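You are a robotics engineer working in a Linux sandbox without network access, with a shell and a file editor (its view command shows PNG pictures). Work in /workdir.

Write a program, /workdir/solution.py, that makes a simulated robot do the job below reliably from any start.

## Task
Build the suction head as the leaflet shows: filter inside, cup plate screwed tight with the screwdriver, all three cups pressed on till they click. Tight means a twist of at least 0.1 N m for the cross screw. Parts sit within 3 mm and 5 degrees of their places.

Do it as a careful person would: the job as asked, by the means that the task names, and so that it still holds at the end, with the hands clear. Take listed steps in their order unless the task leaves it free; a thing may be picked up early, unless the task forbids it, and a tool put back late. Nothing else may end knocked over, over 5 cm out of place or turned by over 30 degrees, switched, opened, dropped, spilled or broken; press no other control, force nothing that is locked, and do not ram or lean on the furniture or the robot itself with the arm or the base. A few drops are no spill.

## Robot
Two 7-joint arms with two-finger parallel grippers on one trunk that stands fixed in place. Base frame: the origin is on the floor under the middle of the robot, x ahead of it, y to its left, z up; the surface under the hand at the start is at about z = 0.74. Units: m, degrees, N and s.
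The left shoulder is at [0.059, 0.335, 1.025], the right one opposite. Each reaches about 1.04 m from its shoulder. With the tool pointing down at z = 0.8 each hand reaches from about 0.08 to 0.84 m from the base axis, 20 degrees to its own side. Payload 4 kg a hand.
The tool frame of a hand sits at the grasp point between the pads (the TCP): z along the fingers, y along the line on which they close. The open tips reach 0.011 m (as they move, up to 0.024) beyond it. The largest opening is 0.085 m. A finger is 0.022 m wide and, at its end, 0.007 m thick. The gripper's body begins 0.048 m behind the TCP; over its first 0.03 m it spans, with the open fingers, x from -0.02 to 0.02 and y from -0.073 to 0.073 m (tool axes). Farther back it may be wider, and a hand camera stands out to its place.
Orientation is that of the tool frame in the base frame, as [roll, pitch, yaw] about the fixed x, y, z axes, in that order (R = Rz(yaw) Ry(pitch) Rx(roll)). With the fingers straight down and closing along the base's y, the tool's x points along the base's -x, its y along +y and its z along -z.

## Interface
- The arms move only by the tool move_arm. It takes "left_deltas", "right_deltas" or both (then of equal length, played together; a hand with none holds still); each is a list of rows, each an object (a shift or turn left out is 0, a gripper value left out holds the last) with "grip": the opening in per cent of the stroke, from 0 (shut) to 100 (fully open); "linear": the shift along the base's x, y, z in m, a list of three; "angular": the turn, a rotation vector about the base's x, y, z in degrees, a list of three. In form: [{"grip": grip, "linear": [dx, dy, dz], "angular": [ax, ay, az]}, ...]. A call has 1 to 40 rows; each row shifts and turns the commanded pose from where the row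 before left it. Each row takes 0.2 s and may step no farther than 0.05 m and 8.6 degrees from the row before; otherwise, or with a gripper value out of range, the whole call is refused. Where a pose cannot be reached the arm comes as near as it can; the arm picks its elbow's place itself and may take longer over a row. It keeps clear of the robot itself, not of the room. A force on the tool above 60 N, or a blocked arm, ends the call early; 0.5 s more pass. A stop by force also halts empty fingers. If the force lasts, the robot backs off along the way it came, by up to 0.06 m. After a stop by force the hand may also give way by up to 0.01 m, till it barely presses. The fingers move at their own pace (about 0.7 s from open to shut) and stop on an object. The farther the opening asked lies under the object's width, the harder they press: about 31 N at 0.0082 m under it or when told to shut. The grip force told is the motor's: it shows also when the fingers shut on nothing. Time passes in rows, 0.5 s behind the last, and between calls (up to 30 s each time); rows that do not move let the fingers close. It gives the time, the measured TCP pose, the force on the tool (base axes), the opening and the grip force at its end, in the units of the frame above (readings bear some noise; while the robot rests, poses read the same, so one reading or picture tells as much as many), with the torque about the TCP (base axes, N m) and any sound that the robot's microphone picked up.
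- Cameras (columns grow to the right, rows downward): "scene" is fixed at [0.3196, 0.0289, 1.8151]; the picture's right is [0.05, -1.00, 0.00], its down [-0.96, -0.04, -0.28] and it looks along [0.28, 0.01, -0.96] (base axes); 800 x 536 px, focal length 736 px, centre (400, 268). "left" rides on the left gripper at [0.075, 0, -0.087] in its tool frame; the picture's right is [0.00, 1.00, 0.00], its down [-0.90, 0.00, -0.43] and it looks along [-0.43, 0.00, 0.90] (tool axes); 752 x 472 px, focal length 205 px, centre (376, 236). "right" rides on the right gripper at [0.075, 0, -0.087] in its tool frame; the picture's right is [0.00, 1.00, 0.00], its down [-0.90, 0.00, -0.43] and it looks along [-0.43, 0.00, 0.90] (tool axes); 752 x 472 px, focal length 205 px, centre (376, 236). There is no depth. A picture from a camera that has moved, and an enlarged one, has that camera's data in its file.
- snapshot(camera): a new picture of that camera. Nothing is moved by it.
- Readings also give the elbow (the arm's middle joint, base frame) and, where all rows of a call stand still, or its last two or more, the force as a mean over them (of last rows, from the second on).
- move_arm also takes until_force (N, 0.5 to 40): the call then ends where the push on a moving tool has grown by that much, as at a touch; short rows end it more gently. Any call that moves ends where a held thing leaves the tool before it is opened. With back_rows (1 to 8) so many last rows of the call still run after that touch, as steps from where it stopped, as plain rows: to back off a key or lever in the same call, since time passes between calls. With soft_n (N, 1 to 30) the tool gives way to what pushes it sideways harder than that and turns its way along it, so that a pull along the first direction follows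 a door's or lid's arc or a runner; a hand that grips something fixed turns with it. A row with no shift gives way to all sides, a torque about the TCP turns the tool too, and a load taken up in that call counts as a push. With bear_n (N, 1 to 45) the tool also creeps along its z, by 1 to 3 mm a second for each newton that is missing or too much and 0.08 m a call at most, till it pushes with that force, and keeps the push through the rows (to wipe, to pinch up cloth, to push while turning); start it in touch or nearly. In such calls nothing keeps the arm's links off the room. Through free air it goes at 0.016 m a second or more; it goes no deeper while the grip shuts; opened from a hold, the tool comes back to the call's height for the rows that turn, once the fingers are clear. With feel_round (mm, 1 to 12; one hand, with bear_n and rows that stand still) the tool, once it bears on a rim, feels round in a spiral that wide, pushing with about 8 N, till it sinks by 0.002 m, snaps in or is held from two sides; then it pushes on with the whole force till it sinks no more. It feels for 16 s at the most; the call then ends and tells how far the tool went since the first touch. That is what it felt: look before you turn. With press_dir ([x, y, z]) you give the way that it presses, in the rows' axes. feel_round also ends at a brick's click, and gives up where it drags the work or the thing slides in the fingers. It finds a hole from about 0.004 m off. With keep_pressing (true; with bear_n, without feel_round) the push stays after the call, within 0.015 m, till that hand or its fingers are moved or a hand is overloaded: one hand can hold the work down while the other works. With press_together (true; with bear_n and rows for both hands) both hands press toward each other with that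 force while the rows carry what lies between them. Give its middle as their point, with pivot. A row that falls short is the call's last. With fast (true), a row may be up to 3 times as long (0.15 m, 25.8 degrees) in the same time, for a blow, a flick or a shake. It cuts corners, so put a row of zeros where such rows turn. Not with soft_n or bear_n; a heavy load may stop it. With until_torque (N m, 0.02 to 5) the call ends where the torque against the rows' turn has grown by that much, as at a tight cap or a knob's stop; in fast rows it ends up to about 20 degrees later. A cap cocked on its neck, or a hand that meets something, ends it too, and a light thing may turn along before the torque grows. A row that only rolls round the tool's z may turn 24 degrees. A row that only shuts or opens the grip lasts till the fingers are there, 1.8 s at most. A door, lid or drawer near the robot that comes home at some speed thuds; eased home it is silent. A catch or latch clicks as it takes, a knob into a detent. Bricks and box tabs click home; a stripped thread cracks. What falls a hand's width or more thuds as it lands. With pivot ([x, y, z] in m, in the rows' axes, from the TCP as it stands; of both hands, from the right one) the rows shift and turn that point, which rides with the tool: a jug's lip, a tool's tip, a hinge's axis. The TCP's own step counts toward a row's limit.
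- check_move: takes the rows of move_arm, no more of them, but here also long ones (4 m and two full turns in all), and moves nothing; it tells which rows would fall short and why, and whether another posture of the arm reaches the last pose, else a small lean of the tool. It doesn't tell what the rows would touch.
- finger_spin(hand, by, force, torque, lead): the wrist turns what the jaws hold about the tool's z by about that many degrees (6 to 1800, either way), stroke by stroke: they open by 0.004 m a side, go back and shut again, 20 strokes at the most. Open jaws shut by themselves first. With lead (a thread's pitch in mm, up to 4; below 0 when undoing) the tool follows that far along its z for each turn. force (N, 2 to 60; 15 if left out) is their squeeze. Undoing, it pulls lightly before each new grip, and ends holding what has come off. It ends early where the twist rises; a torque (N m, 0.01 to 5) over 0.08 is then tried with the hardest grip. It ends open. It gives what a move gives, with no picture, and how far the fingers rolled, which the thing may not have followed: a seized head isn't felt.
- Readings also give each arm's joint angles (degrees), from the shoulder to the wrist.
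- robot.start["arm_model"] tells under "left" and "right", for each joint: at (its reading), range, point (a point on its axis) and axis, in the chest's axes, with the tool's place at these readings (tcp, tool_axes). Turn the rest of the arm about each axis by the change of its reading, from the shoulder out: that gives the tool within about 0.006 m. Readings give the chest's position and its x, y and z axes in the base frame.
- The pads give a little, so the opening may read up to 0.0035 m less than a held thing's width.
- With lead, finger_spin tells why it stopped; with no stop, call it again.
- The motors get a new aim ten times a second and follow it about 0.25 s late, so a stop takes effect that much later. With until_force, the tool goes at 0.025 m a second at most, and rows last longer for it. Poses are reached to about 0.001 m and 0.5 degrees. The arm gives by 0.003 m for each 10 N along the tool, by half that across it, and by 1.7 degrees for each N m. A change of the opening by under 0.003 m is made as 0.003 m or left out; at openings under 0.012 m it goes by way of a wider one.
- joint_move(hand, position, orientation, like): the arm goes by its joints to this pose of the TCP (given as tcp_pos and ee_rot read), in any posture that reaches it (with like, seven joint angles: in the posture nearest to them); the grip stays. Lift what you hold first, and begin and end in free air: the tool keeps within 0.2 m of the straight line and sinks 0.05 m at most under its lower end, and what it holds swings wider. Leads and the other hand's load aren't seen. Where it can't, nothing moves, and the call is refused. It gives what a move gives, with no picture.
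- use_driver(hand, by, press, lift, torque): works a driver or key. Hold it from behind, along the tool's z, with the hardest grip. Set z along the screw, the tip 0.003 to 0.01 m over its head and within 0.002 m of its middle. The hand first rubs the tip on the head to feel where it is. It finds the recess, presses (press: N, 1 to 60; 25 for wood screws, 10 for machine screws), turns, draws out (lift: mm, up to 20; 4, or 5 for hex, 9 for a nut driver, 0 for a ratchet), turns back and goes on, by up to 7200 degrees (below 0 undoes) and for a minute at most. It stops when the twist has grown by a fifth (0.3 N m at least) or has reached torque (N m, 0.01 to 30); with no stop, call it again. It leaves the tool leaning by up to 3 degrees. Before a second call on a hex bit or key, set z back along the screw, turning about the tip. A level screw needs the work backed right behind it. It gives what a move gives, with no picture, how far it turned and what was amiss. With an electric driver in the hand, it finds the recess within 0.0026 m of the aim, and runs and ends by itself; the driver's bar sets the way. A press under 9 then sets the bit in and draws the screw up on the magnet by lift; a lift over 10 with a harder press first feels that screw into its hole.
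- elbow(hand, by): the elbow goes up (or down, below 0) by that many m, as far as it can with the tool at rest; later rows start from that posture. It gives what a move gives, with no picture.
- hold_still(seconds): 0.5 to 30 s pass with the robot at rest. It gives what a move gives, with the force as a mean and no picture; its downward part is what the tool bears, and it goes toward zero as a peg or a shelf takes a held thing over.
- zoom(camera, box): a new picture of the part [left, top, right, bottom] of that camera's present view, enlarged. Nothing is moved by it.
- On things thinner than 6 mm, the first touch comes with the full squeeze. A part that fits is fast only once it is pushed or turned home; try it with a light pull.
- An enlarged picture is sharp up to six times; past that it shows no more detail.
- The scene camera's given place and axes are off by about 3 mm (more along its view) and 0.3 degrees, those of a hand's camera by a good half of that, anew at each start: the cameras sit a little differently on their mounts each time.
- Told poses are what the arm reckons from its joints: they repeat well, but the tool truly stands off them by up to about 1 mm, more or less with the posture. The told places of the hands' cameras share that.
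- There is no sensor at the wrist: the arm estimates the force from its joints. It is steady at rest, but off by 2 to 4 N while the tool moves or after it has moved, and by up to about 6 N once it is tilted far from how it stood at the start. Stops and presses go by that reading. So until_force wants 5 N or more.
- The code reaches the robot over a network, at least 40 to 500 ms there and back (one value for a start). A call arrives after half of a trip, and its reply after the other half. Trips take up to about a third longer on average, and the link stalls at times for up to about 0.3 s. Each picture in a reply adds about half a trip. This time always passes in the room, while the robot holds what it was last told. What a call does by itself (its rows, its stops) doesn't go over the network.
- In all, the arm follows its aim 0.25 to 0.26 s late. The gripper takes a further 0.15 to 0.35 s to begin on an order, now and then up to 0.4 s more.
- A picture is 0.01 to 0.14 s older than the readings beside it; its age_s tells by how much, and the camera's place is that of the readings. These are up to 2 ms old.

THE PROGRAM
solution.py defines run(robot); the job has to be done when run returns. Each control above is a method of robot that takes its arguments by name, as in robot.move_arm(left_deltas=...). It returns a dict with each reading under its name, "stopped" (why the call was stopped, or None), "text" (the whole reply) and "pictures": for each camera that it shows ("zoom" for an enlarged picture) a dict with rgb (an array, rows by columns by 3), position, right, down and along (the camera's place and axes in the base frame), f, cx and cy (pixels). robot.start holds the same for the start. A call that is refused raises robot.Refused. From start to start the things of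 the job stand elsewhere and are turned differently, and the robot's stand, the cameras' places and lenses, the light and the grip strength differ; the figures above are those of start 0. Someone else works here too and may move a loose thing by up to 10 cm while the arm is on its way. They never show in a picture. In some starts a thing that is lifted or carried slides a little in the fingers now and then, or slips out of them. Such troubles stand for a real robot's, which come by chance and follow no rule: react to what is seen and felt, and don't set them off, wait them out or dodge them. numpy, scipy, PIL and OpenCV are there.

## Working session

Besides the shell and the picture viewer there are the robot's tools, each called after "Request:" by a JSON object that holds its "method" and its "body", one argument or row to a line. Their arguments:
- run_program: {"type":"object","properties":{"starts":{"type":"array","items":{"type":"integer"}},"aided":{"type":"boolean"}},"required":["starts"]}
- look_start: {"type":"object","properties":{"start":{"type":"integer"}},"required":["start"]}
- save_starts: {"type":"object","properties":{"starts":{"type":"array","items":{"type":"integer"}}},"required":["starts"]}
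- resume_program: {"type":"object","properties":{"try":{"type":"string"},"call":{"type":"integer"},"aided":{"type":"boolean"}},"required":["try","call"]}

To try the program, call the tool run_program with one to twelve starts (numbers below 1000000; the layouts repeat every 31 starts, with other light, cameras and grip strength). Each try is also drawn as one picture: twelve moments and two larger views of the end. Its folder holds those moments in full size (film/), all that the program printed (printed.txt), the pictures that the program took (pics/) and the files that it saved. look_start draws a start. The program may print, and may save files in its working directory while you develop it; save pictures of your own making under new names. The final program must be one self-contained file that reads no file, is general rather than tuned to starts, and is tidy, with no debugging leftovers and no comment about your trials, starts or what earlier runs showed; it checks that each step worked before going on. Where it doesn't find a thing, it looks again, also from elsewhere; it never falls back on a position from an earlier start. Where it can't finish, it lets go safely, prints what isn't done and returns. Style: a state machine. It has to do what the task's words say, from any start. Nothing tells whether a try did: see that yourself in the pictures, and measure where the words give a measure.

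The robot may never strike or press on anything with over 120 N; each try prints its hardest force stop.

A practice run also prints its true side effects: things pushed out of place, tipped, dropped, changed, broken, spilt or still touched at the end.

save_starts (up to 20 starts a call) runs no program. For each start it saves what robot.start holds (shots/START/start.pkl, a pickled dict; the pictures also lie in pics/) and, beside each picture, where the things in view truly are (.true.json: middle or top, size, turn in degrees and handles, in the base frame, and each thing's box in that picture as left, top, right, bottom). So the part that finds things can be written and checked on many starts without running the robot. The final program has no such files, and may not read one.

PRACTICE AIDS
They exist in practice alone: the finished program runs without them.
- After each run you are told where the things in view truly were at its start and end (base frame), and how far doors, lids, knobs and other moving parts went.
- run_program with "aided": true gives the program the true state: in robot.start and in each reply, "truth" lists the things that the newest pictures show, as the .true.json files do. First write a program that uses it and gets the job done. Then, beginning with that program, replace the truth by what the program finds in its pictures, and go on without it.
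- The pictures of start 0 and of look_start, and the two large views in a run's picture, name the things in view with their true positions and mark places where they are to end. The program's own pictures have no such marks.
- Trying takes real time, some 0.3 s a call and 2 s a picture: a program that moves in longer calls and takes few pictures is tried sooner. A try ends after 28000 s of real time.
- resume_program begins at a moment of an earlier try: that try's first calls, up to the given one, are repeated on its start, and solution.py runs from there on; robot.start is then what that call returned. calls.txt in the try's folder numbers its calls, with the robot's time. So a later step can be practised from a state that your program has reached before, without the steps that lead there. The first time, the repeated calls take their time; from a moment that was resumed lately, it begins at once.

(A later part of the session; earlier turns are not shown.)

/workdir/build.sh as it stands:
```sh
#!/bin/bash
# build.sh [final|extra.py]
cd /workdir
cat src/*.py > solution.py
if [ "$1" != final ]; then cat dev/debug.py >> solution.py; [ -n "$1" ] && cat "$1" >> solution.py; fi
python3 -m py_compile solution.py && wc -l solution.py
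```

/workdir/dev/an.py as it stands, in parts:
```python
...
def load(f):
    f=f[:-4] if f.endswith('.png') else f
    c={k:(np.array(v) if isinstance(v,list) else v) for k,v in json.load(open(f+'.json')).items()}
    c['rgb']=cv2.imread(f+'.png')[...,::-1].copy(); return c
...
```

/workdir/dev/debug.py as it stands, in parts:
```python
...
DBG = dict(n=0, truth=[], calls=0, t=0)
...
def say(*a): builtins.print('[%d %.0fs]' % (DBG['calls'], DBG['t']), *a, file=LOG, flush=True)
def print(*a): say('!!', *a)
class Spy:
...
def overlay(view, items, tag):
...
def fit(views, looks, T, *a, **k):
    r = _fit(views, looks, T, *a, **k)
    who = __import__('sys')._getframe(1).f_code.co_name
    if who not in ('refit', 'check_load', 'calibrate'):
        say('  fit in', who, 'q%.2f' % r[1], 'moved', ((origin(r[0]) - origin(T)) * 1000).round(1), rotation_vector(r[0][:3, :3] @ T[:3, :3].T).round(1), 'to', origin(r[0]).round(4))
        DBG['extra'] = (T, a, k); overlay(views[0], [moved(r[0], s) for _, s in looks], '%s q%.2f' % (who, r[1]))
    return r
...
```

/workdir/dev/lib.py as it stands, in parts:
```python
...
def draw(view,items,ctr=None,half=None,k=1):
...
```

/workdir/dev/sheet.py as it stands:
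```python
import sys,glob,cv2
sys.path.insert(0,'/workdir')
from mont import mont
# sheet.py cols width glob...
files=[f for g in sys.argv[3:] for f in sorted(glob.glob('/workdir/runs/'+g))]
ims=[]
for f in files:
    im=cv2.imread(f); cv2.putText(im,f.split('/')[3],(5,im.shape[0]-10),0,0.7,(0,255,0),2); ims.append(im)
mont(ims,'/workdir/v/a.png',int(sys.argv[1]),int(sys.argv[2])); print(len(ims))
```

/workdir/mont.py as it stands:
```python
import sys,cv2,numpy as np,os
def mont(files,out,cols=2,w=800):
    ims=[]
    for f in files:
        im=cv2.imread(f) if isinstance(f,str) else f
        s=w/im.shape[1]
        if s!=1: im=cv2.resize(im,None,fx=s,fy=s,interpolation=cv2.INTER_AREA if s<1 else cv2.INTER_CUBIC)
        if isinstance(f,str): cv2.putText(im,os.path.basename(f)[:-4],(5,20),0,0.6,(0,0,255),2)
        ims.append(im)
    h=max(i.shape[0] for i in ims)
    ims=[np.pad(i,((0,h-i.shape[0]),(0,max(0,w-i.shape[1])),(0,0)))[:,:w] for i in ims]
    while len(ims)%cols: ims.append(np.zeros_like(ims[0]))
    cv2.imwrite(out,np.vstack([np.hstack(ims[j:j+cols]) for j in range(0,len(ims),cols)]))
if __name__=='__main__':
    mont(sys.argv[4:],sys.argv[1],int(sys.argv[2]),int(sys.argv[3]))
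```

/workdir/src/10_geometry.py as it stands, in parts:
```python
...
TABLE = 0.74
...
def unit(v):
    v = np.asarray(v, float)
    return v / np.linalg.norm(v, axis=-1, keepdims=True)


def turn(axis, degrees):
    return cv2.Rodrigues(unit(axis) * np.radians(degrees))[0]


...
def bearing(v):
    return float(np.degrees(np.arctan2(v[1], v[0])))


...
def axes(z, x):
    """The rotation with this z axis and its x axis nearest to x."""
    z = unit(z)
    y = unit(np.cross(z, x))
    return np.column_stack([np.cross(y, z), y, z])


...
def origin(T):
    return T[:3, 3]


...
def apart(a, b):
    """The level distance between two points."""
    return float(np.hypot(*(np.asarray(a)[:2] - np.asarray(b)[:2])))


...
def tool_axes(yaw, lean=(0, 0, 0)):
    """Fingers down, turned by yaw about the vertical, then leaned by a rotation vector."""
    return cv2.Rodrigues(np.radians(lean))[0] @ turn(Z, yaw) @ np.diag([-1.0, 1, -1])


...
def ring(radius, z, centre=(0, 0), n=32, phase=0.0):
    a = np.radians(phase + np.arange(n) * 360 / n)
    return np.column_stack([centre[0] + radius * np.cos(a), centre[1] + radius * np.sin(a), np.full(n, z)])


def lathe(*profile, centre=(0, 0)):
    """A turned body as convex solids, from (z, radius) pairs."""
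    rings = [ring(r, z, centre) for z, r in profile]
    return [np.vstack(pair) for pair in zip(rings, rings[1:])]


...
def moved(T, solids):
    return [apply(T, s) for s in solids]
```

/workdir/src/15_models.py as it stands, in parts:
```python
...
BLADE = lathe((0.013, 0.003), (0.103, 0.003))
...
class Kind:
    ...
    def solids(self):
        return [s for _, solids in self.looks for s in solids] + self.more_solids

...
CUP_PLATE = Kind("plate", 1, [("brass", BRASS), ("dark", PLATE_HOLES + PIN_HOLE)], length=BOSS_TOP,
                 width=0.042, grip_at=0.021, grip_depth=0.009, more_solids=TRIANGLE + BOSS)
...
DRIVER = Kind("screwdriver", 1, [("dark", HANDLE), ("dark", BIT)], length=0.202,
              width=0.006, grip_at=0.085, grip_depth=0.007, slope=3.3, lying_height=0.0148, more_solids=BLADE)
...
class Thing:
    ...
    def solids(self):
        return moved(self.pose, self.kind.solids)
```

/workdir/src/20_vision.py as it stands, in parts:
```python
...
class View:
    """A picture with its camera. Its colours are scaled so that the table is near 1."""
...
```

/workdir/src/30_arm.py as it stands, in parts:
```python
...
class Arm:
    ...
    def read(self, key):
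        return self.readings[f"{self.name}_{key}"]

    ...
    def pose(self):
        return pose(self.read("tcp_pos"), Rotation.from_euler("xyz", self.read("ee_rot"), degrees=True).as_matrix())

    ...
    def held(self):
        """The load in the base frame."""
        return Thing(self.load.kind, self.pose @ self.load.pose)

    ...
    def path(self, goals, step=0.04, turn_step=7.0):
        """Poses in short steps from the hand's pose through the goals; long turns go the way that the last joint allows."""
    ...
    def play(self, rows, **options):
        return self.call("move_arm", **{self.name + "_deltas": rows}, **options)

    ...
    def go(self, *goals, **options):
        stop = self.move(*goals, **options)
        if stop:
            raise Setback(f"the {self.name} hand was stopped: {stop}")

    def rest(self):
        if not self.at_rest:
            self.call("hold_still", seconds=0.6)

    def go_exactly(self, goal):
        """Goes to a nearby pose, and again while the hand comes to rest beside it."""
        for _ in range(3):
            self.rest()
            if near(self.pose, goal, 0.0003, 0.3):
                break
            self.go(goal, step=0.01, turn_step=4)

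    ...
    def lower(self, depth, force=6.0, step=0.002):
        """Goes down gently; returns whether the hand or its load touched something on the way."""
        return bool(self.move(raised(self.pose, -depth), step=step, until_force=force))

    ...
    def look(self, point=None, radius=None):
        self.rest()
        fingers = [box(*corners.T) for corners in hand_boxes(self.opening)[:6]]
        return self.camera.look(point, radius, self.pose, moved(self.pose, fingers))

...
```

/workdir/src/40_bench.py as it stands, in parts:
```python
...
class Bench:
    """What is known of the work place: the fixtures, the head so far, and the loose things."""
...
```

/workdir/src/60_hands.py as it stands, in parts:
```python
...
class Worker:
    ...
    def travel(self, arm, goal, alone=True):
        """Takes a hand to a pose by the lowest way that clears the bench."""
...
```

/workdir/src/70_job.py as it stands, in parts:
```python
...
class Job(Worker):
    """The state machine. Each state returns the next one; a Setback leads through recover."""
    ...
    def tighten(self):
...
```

View /workdir/v/a.png

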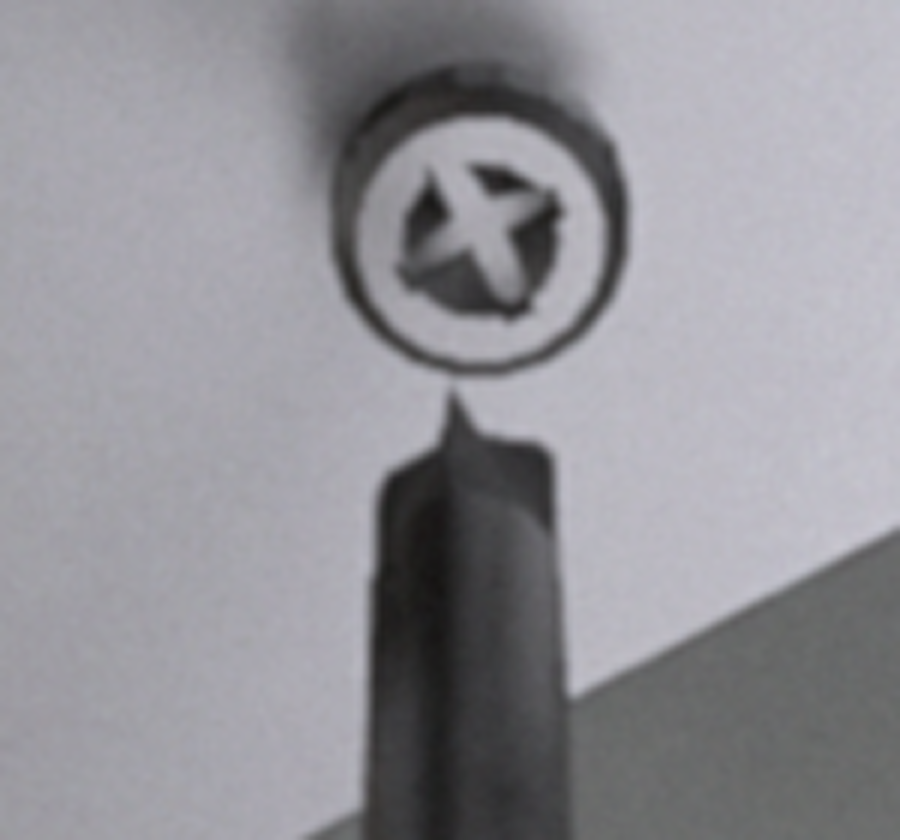

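```bash
cd /workdir && mkdir -p ex && cat > ex/pre.py <<'E'
def setup(robot, housing, errors):
    job = Job(Spy(robot))
    for arm, e in zip(job.arms, errors):
        arm.camera.error = np.array(e) / 1000; arm.camera.white = np.ones(3) * 110; arm.at_rest = False
    job.bench = Bench(pose(housing), pose([0.9, 0.1, TABLE]))
    job.bench.mounted.append(Thing(CUP_PLATE, job.bench.housing))
    return job
def shot(view, tag, items=()): overlay(view, items, tag)
def truth(name): return [(u['centre'], u['tilt'], u['yaw']) for u in DBG['truth'] if u['name'] == name]
def status(arm, tag, head):
    say(tag, 'tip', ((origin(arm.held.pose) - head) * 1000).round(1), arm.read('ee_rot'), 'F', arm.read('wrist_force'), 'T', arm.read('torque'), 'j7', arm.read('joint angles')[6])
E
cat ex/pre.py > ex/e1.py; cat >> ex/e1.py <<'E'
def run(robot):
  try:
    job = setup(robot, [0.6503, 0.1401, 0.815], [[-3.8122, -0.9768, 3.8859], [0.0948, 0.6488, -0.6123]])
    arm, other = job.left, job.right
    arm.load = Thing(DRIVER, pose([0, 0, 0.155], axes(-Z, Y)))
    head = np.array([0.65, 0.175, 0.833])
    start = arm.pose
    side = pose([0.585, 0.07, 0.865], axes([0.3, 1, -0.9], Z))
    job.travel(other, side, alone=False)
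    for yaw in (90, 0, -90):
        arm.go(pose(origin(start), tool_axes(yaw))); arm.rest()
        status(arm, 'yaw', head)
        v = other.look(origin(arm.held.pose), 0.01); DBG['extra'] = arm.pose; shot(v, 'side', [arm.held.solids[-3:]])
        v = arm.look(origin(arm.held.pose), 0.01); DBG['extra'] = arm.pose; shot(v, 'own')
    arm.go(start)
    T = pose(head + 0.004 * Z, tool_axes(90)) @ pose(-origin(arm.load.pose))
    arm.go_exactly(T); arm.rest(); status(arm, 'above', head)
    shot(other.look(head, 0.01), 'side'); shot(arm.look(head, 0.01), 'own')
    arm.lower(0.012, 5, 0.001); arm.rest(); status(arm, 'touch', head)
    shot(other.look(head, 0.01), 'side'); shot(arm.look(head, 0.01), 'own'); say(truth('cross screw'))
    for i in range(8):
        r = arm.play([{'angular': [0, 0, -15]}] * 2, bear_n=8); status(arm, 'turn', head)
        shot(other.look(head, 0.01), 'side'); say(truth('cross screw'), r['stopped'])
  except Exception: say(traceback.format_exc())
E
./build.sh ex/e1.py
```

```text
1575 solution.py
```

Request:
{"method": "resume_program", "body": {
  "try": "022_start3",
  "call": 383,
  "aided": true
}}

```text
start 3: the program ran to its end; ended at 610 s after 49 calls; force stops 1, the hardest at 60 N; side effects: sh driver is still touched; picture: runs/023_start3/film.png
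truly, at the start (base frame, m): air filter middle [0.772, 0.293, 0.759], turned 48.0 degrees; cup plate middle [0.627, 0.445, 0.755], turned 131.0 degrees; cross screw middle [0.758, -0.255, 0.744], turned -113.0 degrees; cross screw middle [0.674, 0.021, 0.744], turned 75.0 degrees; suction cup middle [0.655, -0.232, 0.758], turned -112.0 degrees; suction cup middle [0.498, 0.16, 0.758], turned -53.0 degrees; suction cup middle [0.772, -0.203, 0.758], turned 158.0 degrees; cross screwdriver middle [0.543, -0.02, 0.755], turned -102.0 degrees
truly, at the end (base frame, m): cup plate middle [0.635, 0.141, 0.83], turned -91.0 degrees; cross screw middle [0.65, 0.175, 0.824], turned 64.0 degrees; cross screw middle [0.65, 0.105, 0.824], turned -80.0 degrees; suction cup middle [0.655, -0.232, 0.758], turned -112.0 degrees; suction cup middle [0.498, 0.16, 0.758], turned -53.0 degrees; suction cup middle [0.772, -0.203, 0.758], turned 158.0 degrees; cross screwdriver middle [0.642, 0.187, 0.931], turned -13.0 degrees; leaflet middle [0.939, 0.193, 0.873], turned -89.0 degrees
```

```bash
cd /workdir && cat runs/023_start3/log.txt | cut -c1-220; python3 dev/sheet.py 4 480 '023_start3/dbg/*.jpg'
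```

```text
[7 561s] yaw tip [ 0.3  2.3 19.3] [179.8, 0.0, -90.3] F [-0.3, -1.8, -0.1] T [0.23, -0.11, -0.14] j7 78.6
[12 568s] yaw tip [ 0.9  1.5 19.4] [-179.8, -0.2, -179.8] F [-1.3, -1.9, -0.5] T [0.03, -0.34, -0.02] j7 162.0
[17 579s] yaw tip [ 0.3  2.7 19.4] [180.0, -0.1, 90.2] F [-0.7, 0.1, -0.1] T [-0.21, -0.33, 0.01] j7 -89.8
[27 594s] above tip [-0.5  0.6  3.9] [179.9, 0.1, -90.1] F [-0.4, -1.8, -0.3] T [0.08, -0.12, -0.13] j7 77.9
[31 598s] touch tip [-0.1 -0.7  2.3] [-179.9, -0.1, -90.0] F [-1.6, -1.7, 0.7] T [0.16, -0.44, -0.21] j7 78.5
[33 598s] [([0.65, 0.175, 0.824], 0, 117.0), ([0.65, 0.105, 0.824], 0, -80.0)]
[34 600s] turn tip [-0.5 -0.6  2.1] [179.8, -0.1, -119.9] F [-3.3, -0.9, 5.8] T [0.07, -0.34, -0.03] j7 105.8
[35 600s] [([0.65, 0.175, 0.824], 0, 117.0), ([0.65, 0.105, 0.824], 0, -80.0)] None
[36 601s] turn tip [-0.7 -0.4  2.2] [-180.0, 0.0, -150.0] F [-1.1, -1.0, 9.2] T [0.18, 0.25, -0.1] j7 133.4
[37 601s] [([0.65, 0.175, 0.824], 0, 116.0), ([0.65, 0.105, 0.824], 0, -80.0)] None
[38 603s] turn tip [-0.8 -0.1  1.1] [179.8, -0.1, 179.9] F [-1.4, -1.5, 3.7] T [0.27, 0.12, 0.17] j7 160.8
[39 603s] [([0.65, 0.175, 0.824], 0, 97.0), ([0.65, 0.105, 0.824], 0, -80.0)] None
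[40 605s] turn tip [-0.2  3.1  0. ] [179.2, -0.2, 149.9] F [-2.4, 1.3, 0.1] T [0.19, -0.16, -0.02] j7 176.3
[41 605s] [([0.65, 0.175, 0.824], 0, 67.0), ([0.65, 0.105, 0.824], 0, -80.0)] None
[42 606s]    stop: stopped in row 2 (left hand): the force on the tool passed its limit at 60 N (the readings are from after the stop); the commanded pose is now the mea
[42 606s] turn tip [-28.4  19.   -3.4] [-179.0, -4.6, 143.9] F [-1.4, -0.1, 2.1] T [0.0, 0.11, 0.0] j7 176.8
[43 606s] [([0.65, 0.175, 0.824], 0, 64.0), ([0.65, 0.105, 0.824], 0, -80.0)] stopped in row 2 (left hand): the force on the tool passed its limit at 60 N (the readings are from after the stop); the commanded pose is now
[44 607s] turn tip [-28.2  19.1  -3.4] [-179.1, -4.5, 143.8] F [-1.4, -0.1, 2.0] T [-0.05, 0.1, 0.06] j7 176.6
[45 607s] [([0.65, 0.175, 0.824], 0, 64.0), ([0.65, 0.105, 0.824], 0, -80.0)] None
[46 609s] turn tip [-28.2  19.1  -3.4] [-179.1, -4.5, 143.8] F [-1.3, -0.1, 2.0] T [-0.05, 0.1, 0.07] j7 176.6
[47 609s] [([0.65, 0.175, 0.824], 0, 64.0), ([0.65, 0.105, 0.824], 0, -80.0)] None
[48 610s] turn tip [-28.2  19.1  -3.4] [-179.1, -4.5, 143.8] F [-1.3, -0.1, 2.0] T [-0.05, 0.11, 0.06] j7 176.6
[49 610s] [([0.65, 0.175, 0.824], 0, 64.0), ([0.65, 0.105, 0.824], 0, -80.0)] None
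18
```

View /workdir/v/a.png

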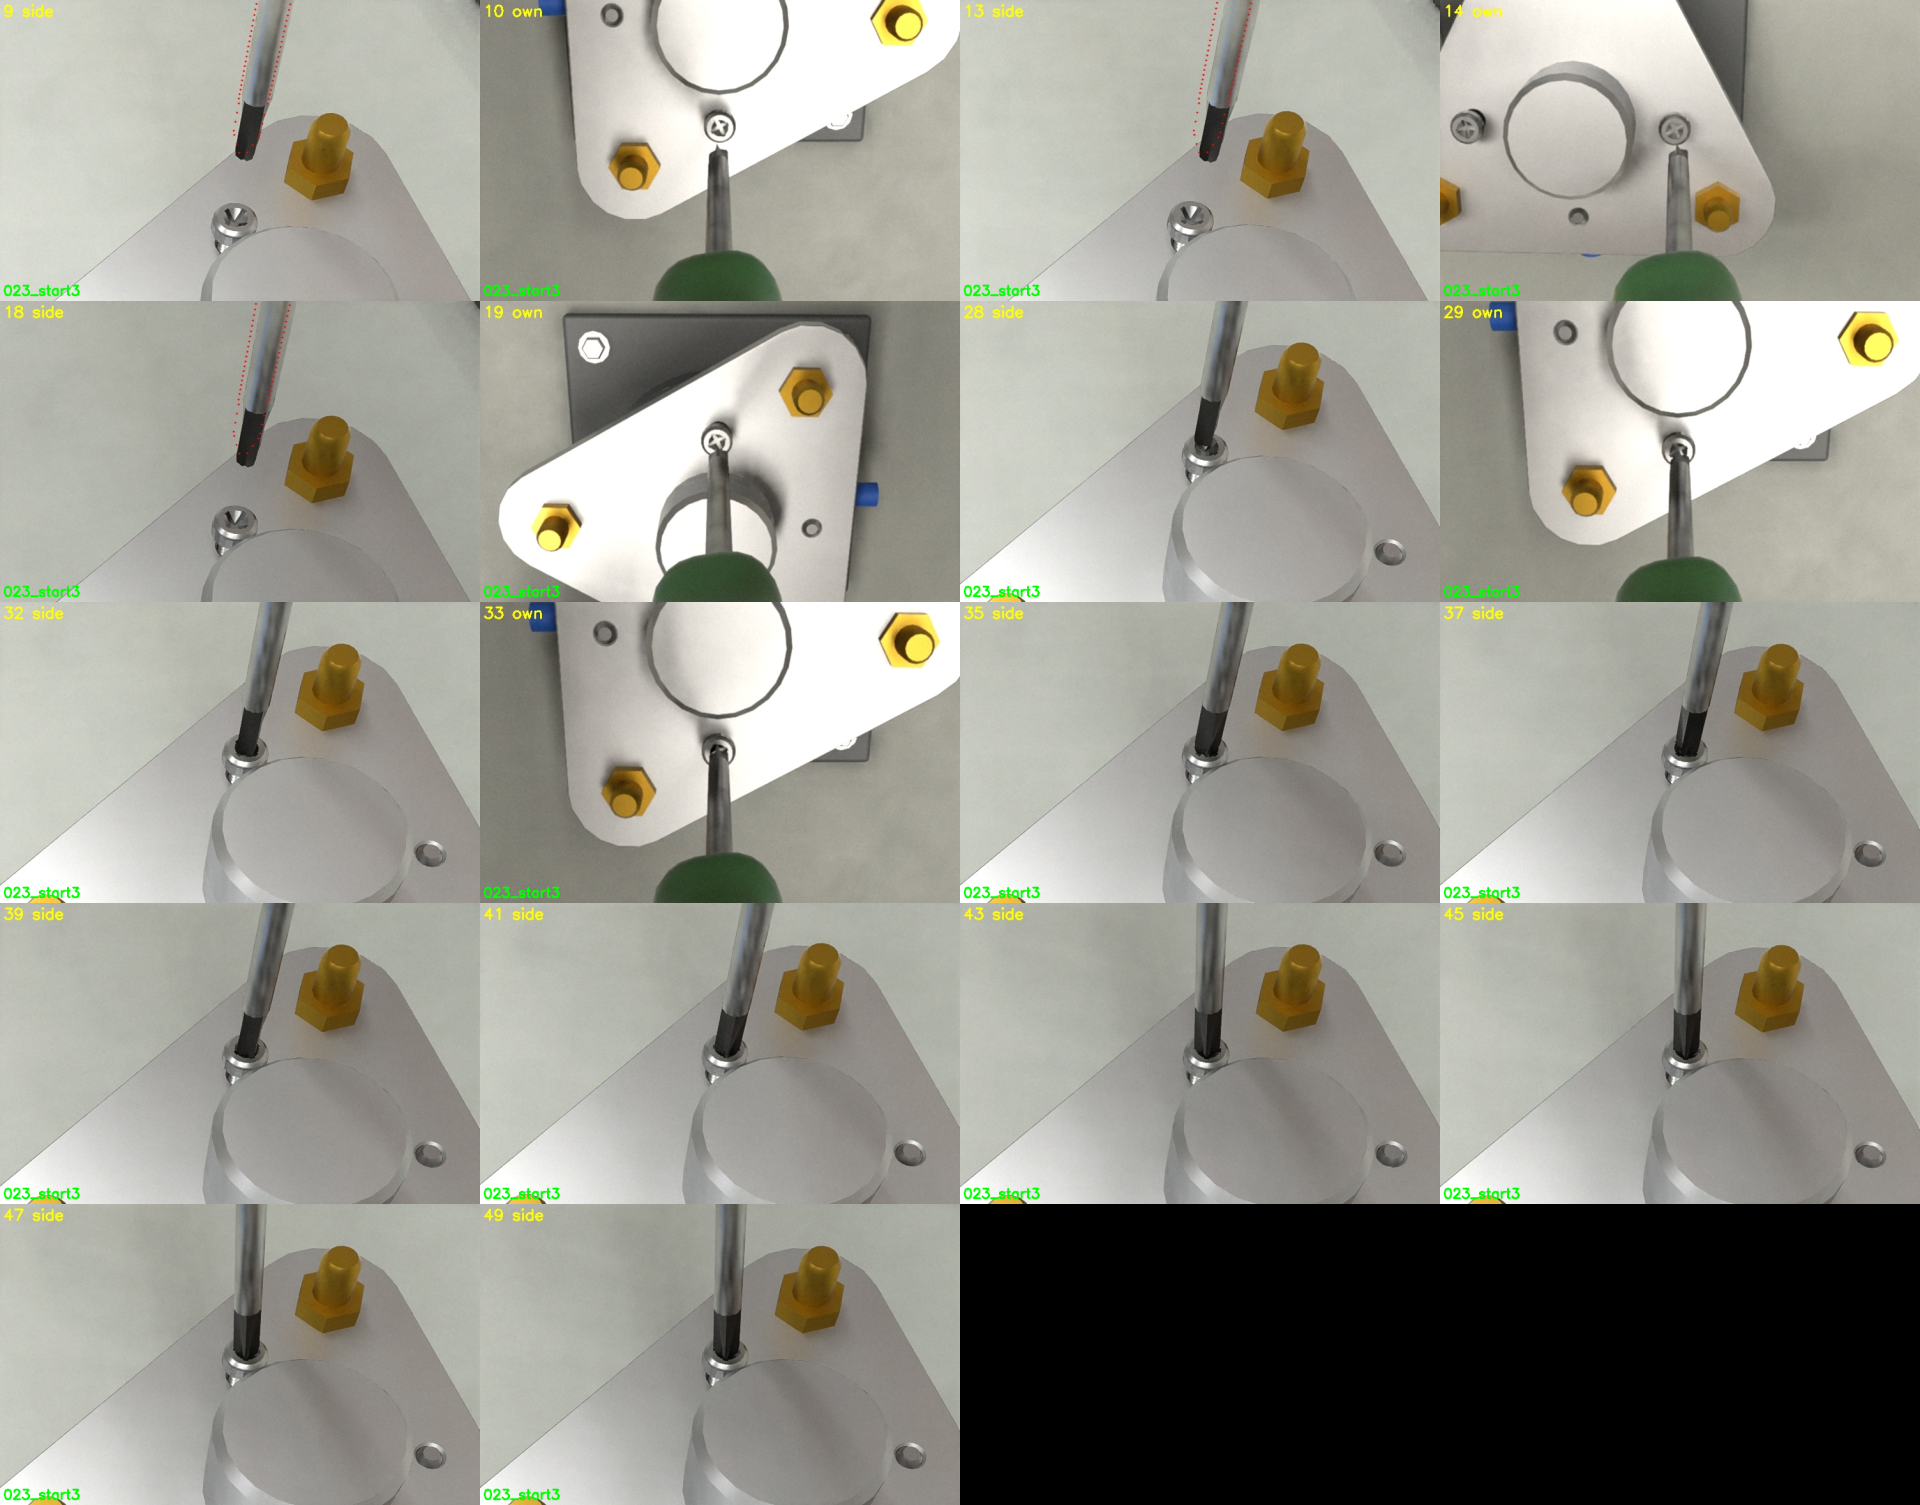

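```bash
cd /workdir && cat dev/lib.py; python3 - <<'E'
import pickle,numpy as np,cv2,glob,sys
sys.path.insert(0,'/workdir')
from mont import mont
ims=[]
for f in sorted(glob.glob('/workdir/runs/023_start3/dbg/*.pkl'))[:13]:
    d=pickle.load(open(f,'rb')); v=d['view']
    g=np.clip((v['rgb'].astype(np.float32)/2.2)**0.6*255,0,255).astype(np.uint8)[...,::-1]
    h,w=g.shape[:2]
    im=g[h//2-100:h//2+60,w//2-60:w//2+70] if 'side' in f else g[h//2-60:h//2+40,w//2-40:w//2+41]
    ims.append(cv2.resize(im,(390,480),interpolation=cv2.INTER_CUBIC))
mont(ims,'/workdir/v/a.png',5,390)
E
```

```text
import glob,pickle,sys,time,json,os
sys.path.insert(0,'/workdir')
from mont import mont
for _f in sorted(glob.glob('/workdir/src/*.py')): exec(compile(open(_f).read(),_f,'exec'))
np.set_printoptions(precision=4,suppress=True,linewidth=200)
def logs():
    for f in sorted(glob.glob('/workdir/runs/0[12]*/log.pkl'),key=lambda f:int(f.split('start')[1].split('/')[0])):
        yield int(f.split('start')[1].split('/')[0]),pickle.load(open(f,'rb'))
def whites(log):
    w={}
    for l in log:
        if l['tag']=='fingers': w[l['cam']]=np.median(l['pic']['rgb'][:250,250:500].reshape(-1,3),0)
        if l['tag']=='tile' and 'scene' not in w: w['scene']=np.median(l['pic']['rgb'].reshape(-1,3),0)
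    return w
def draw(view,items,ctr=None,half=None,k=1):
    im=np.clip(view.rgb*150,0,255).astype(np.uint8)[...,::-1].copy()
    off=np.zeros(2)
    if ctr is not None:
        c=view.project(ctr); h=int(half*view.scale(ctr)); off=np.round(c)-h
        im=cv2.warpAffine(im,np.array([[1,0,-off[0]],[0,1,-off[1]]],float),(2*h,2*h)); k=k/(2*h)
    if k!=1: im=cv2.resize(im,None,fx=k,fy=k,interpolation=cv2.INTER_CUBIC)
    for solids in items:
        p,n=view.outline(solids,count=90)
        for u in (view.project(p)-off+0.5)*k-0.5: cv2.circle(im,(int(u[0]*8),int(u[1]*8)),5,(0,0,255),-1,cv2.LINE_AA,3)
    return im
```

View /workdir/v/a.png

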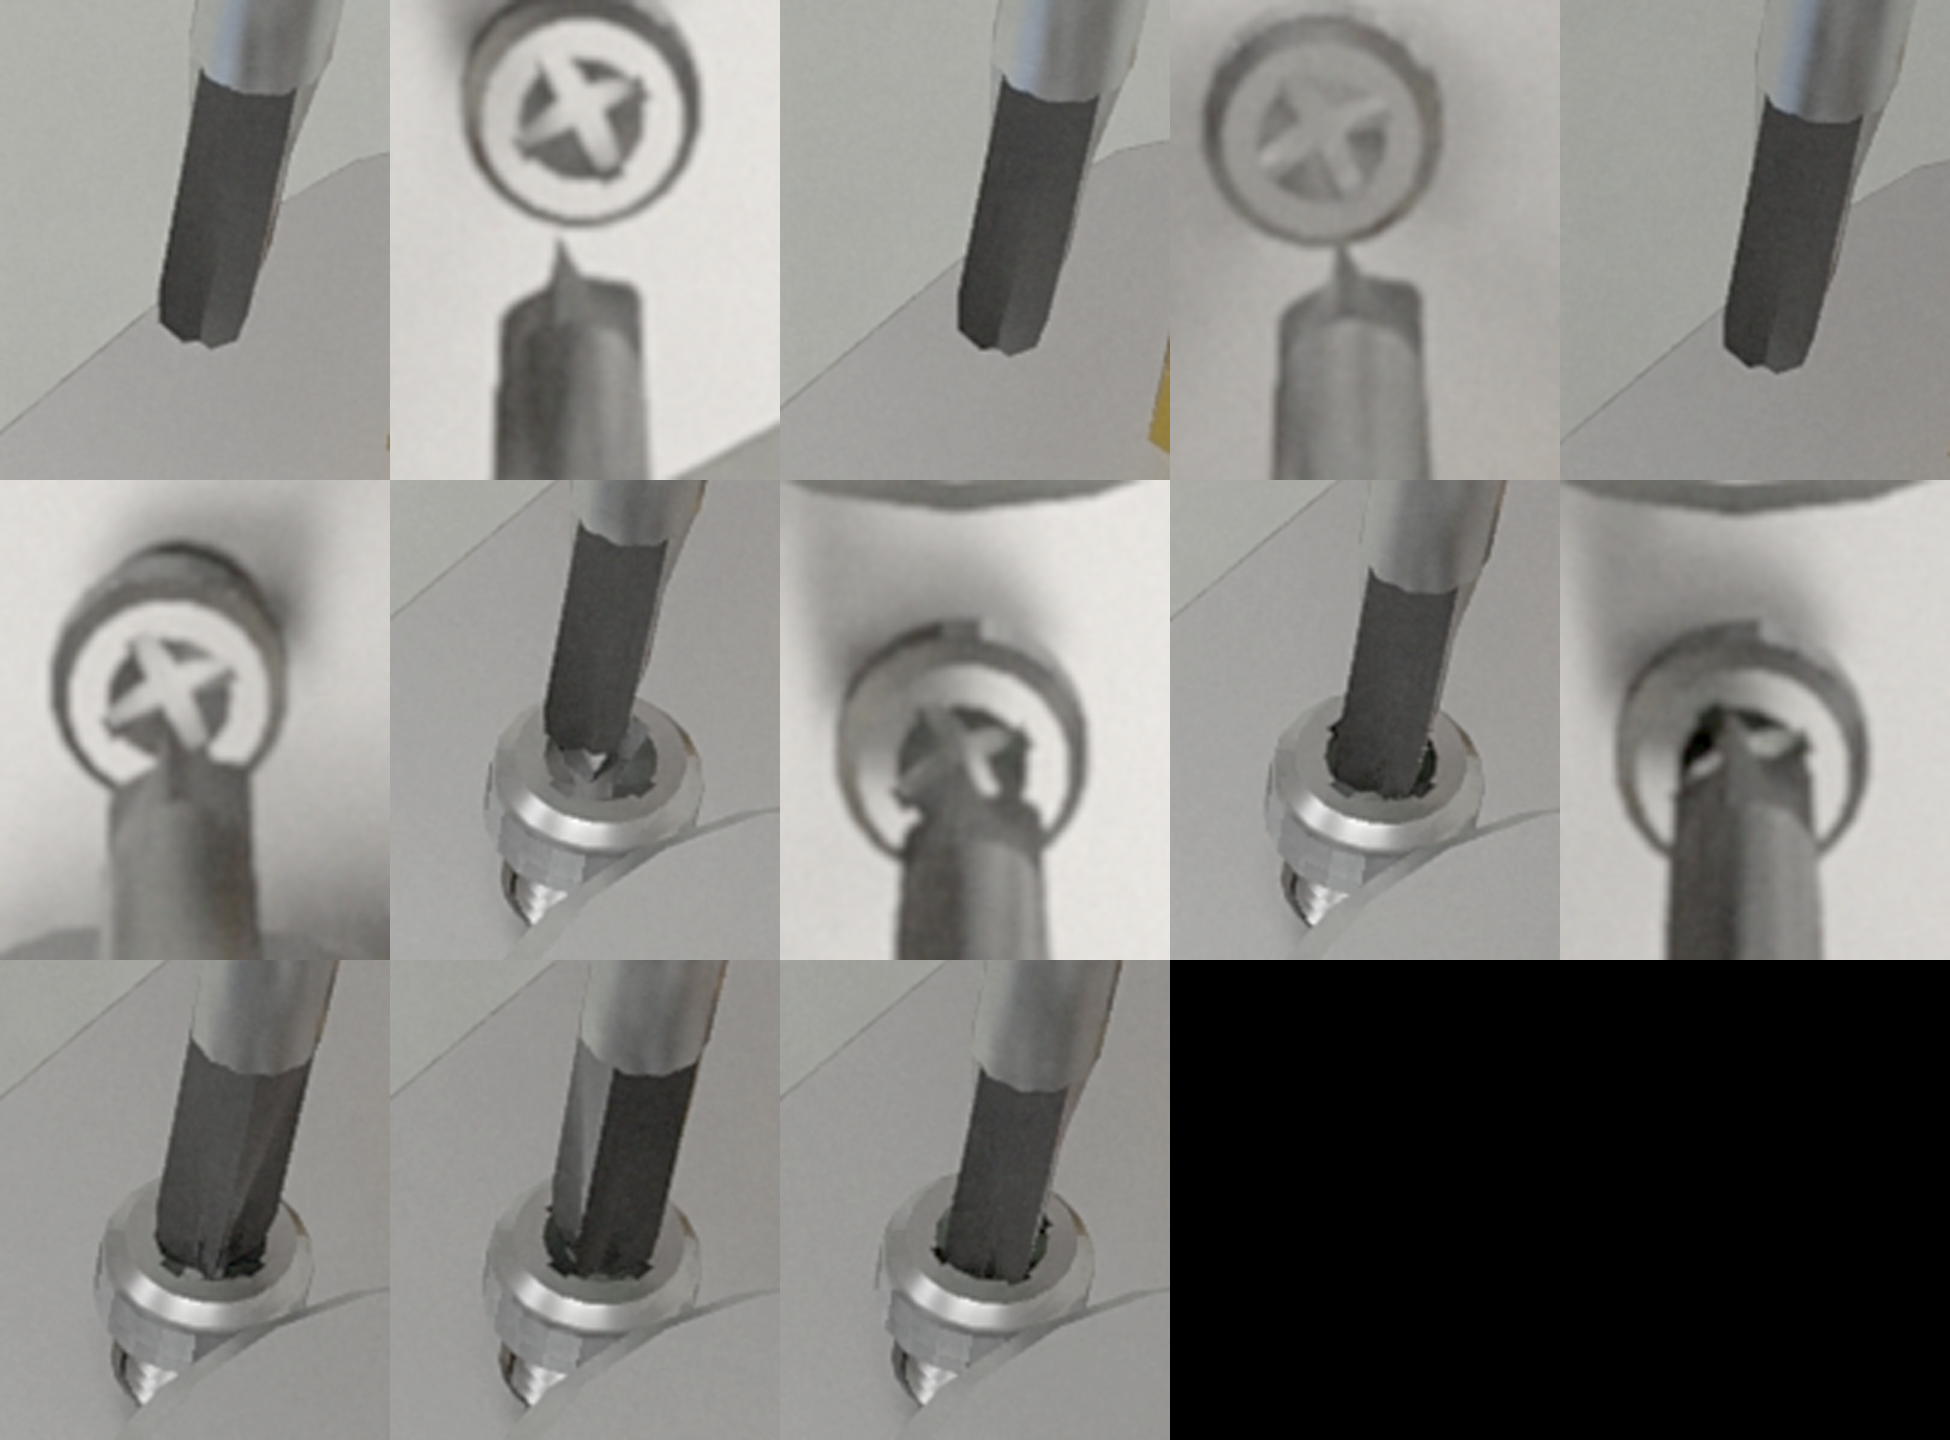

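```bash
cd /workdir && cat > dev/b1.py <<'E'
from lib import *
def view_of(f):
    d=pickle.load(open(f,'rb')); v=View.__new__(View); v.__dict__.update(d['view']); v.rgb=v.rgb.astype(np.float32); return v,d
WING=np.array([(s*r,t*w,z) for z,r,w in ((0,0.0021,0.0003),(0.001,0.0028,0.0003),(0.013,0.0028,0.0012)) for s in(1,-1) for t in (1,-1)])
CROSS=[WING,WING@turn(Z,90).T]
FACE=[ring(0.0044,0)]; FUN=[ring(0.0028,0)]; RIM=lathe((-0.004,0.0053),(-0.001,0.0053),(0,0.0044))
ims=[]
fs=sorted(glob.glob('/workdir/runs/022_start*/dbg/*tighten.pkl'))
for f,g in list(zip(fs[::2],fs[1::2])):
    v,d=view_of(f); T0=d['extra'][0]; R=d['extra'][1][2]
    tipring=d['items'][1][0]  # fitted bit
    tip=tipring[:32].mean(0); ax=unit(d['items'][0][0][32:].mean(0)-tip)
    T=pose(tip-0.0025*ax,axes(ax,R[:,0]))
    res=[fit([v],[('dark',CROSS)],T@pose((0,0,0),turn(Z,a)),(0.0015,0.0007,0),(0,0,15),R,hidden=moved(T,BLADE),rounds=4) for a in (0,30,60)]
    B,q=max(res,key=lambda r:r[1])
    u=min([u for u in d['truth'] if u['name']=='cross screw'],key=lambda u:apart(u['centre'],tip))
    H0=pose(np.array(u['centre'])+0.009*Z)
    H,qh=fit([v],[('grey',FACE),('grey',FUN),('grey',RIM)],H0,(0.002,0.002,0),hidden=moved(B,CROSS+BLADE),rounds=5)
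    print(f[18:24],'bit',((origin(B)-origin(T))@R*1000).round(1),round(q,2),[round(r[1],2) for r in res],round(bearing(R.T@B[:3,0])%90),'head',((origin(H)-origin(H0))*1000).round(1),round(qh,2))
    ims.append(draw(v,[moved(B,CROSS),moved(H,FACE),moved(H,RIM),moved(H,FUN)],(origin(B)+origin(H))/2,0.012,300))
mont(ims,'/workdir/v/a.png',6,300)
E
cd dev && python3 b1.py
```

```text
start0 bit [-0.4  0.   0. ] 0.66 [0.66, 0.43, 0.48] 82 head [-0.2  0.7  0. ] 0.69
start0 bit [-0.7 -0.  -0. ] 0.55 [0.55, 0.55, 0.46] 80 head [0.  0.8 0. ] 0.68
start0 bit [-0.8  0.1 -0. ] 0.56 [0.56, 0.46, 0.34] 82 head [0.1 0.9 0. ] 0.69
start0 bit [-0.5 -0.  -0. ] 0.57 [0.57, 0.56, 0.38] 81 head [-0.   0.8  0. ] 0.69
start1 bit [-0.5 -0.   0. ] 0.72 [0.72, 0.71, 0.54] 82 head [0.4 0.7 0. ] 0.74
start1 bit [-0.4  0.  -0. ] 0.76 [0.76, 0.74, 0.49] 81 head [0.5 0.6 0. ] 0.72
start1 bit [-0.5 -0.1  0. ] 0.53 [0.53, 0.53, 0.4] 71 head [0.5 0.8 0. ] 0.7
start1 bit [-0.9  0.  -0. ] 0.6 [0.6, 0.57, 0.4] 81 head [0.5 0.6 0. ] 0.7
start1 bit [0.8 0.  0. ] 0.54 [0.53, 0.53, 0.54] 31 head [0.5 0.5 0. ] 0.72
start2 bit [-0.4 -0.   0. ] 0.58 [0.58, 0.57, 0.43] 82 head [-0.2  0.3  0. ] 0.69
start2 bit [-0.5  0.1 -0. ] 0.55 [0.55, 0.48, 0.3] 80 head [-0.5  0.4  0. ] 0.69
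start2 bit [ 1.  -0.2 -0. ] 0.47 [0.44, 0.47, 0.4] 57 head [-0.3  0.7  0. ] 0.69
start2 bit [-0.4  0.  -0. ] 0.48 [0.48, 0.46, 0.47] 80 head [-0.3  0.5  0. ] 0.69
start2 bit [-0.4  0.   0. ] 0.62 [0.62, 0.6, 0.4] 82 head [-0.2  0.7  0. ] 0.71
start2 bit [-1.5  0.4 -0. ] 0.46 [0.46, 0.36, 0.39] 85 head [-0.2  0.3  0. ] 0.7
start2 bit [-0.5 -0.   0. ] 0.71 [0.7, 0.71, 0.45] 80 head [-0.4  0.5  0. ] 0.69
start3 bit [-0.5 -0.  -0. ] 0.71 [0.71, 0.71, 0.52] 80 head [-0.1  0.1  0. ] 0.71
start3 bit [-0.4  0.   0. ] 0.74 [0.74, 0.74, 0.44] 80 head [0.1 0.2 0. ] 0.71
start3 bit [-0.4  0.  -0. ] 0.71 [0.71, 0.69, 0.49] 80 head [-0.1  0.   0. ] 0.7
start3 bit [-0.4 -0.   0. ] 0.72 [0.71, 0.72, 0.48] 80 head [ 0.3 -0.1  0. ] 0.69
start3 bit [-0.4 -0.1  0. ] 0.72 [0.72, 0.72, 0.49] 80 head [-0.1  0.   0. ] 0.72
start3 bit [-0.2 -0.  -0. ] 0.7 [0.7, 0.69, 0.51] 82 head [ 0.2 -0.1  0. ] 0.71
start3 bit [-0.3  0.   0. ] 0.73 [0.73, 0.73, 0.51] 80 head [0.2 0.1 0. ] 0.71
start3 bit [-0.4 -0.1 -0. ] 0.69 [0.69, 0.69, 0.48] 79 head [0.  0.1 0. ] 0.71
start3 bit [-0.3 -0.   0. ] 0.68 [0.68, 0.68, 0.5] 80 head [ 0.1 -0.   0. ] 0.7
```

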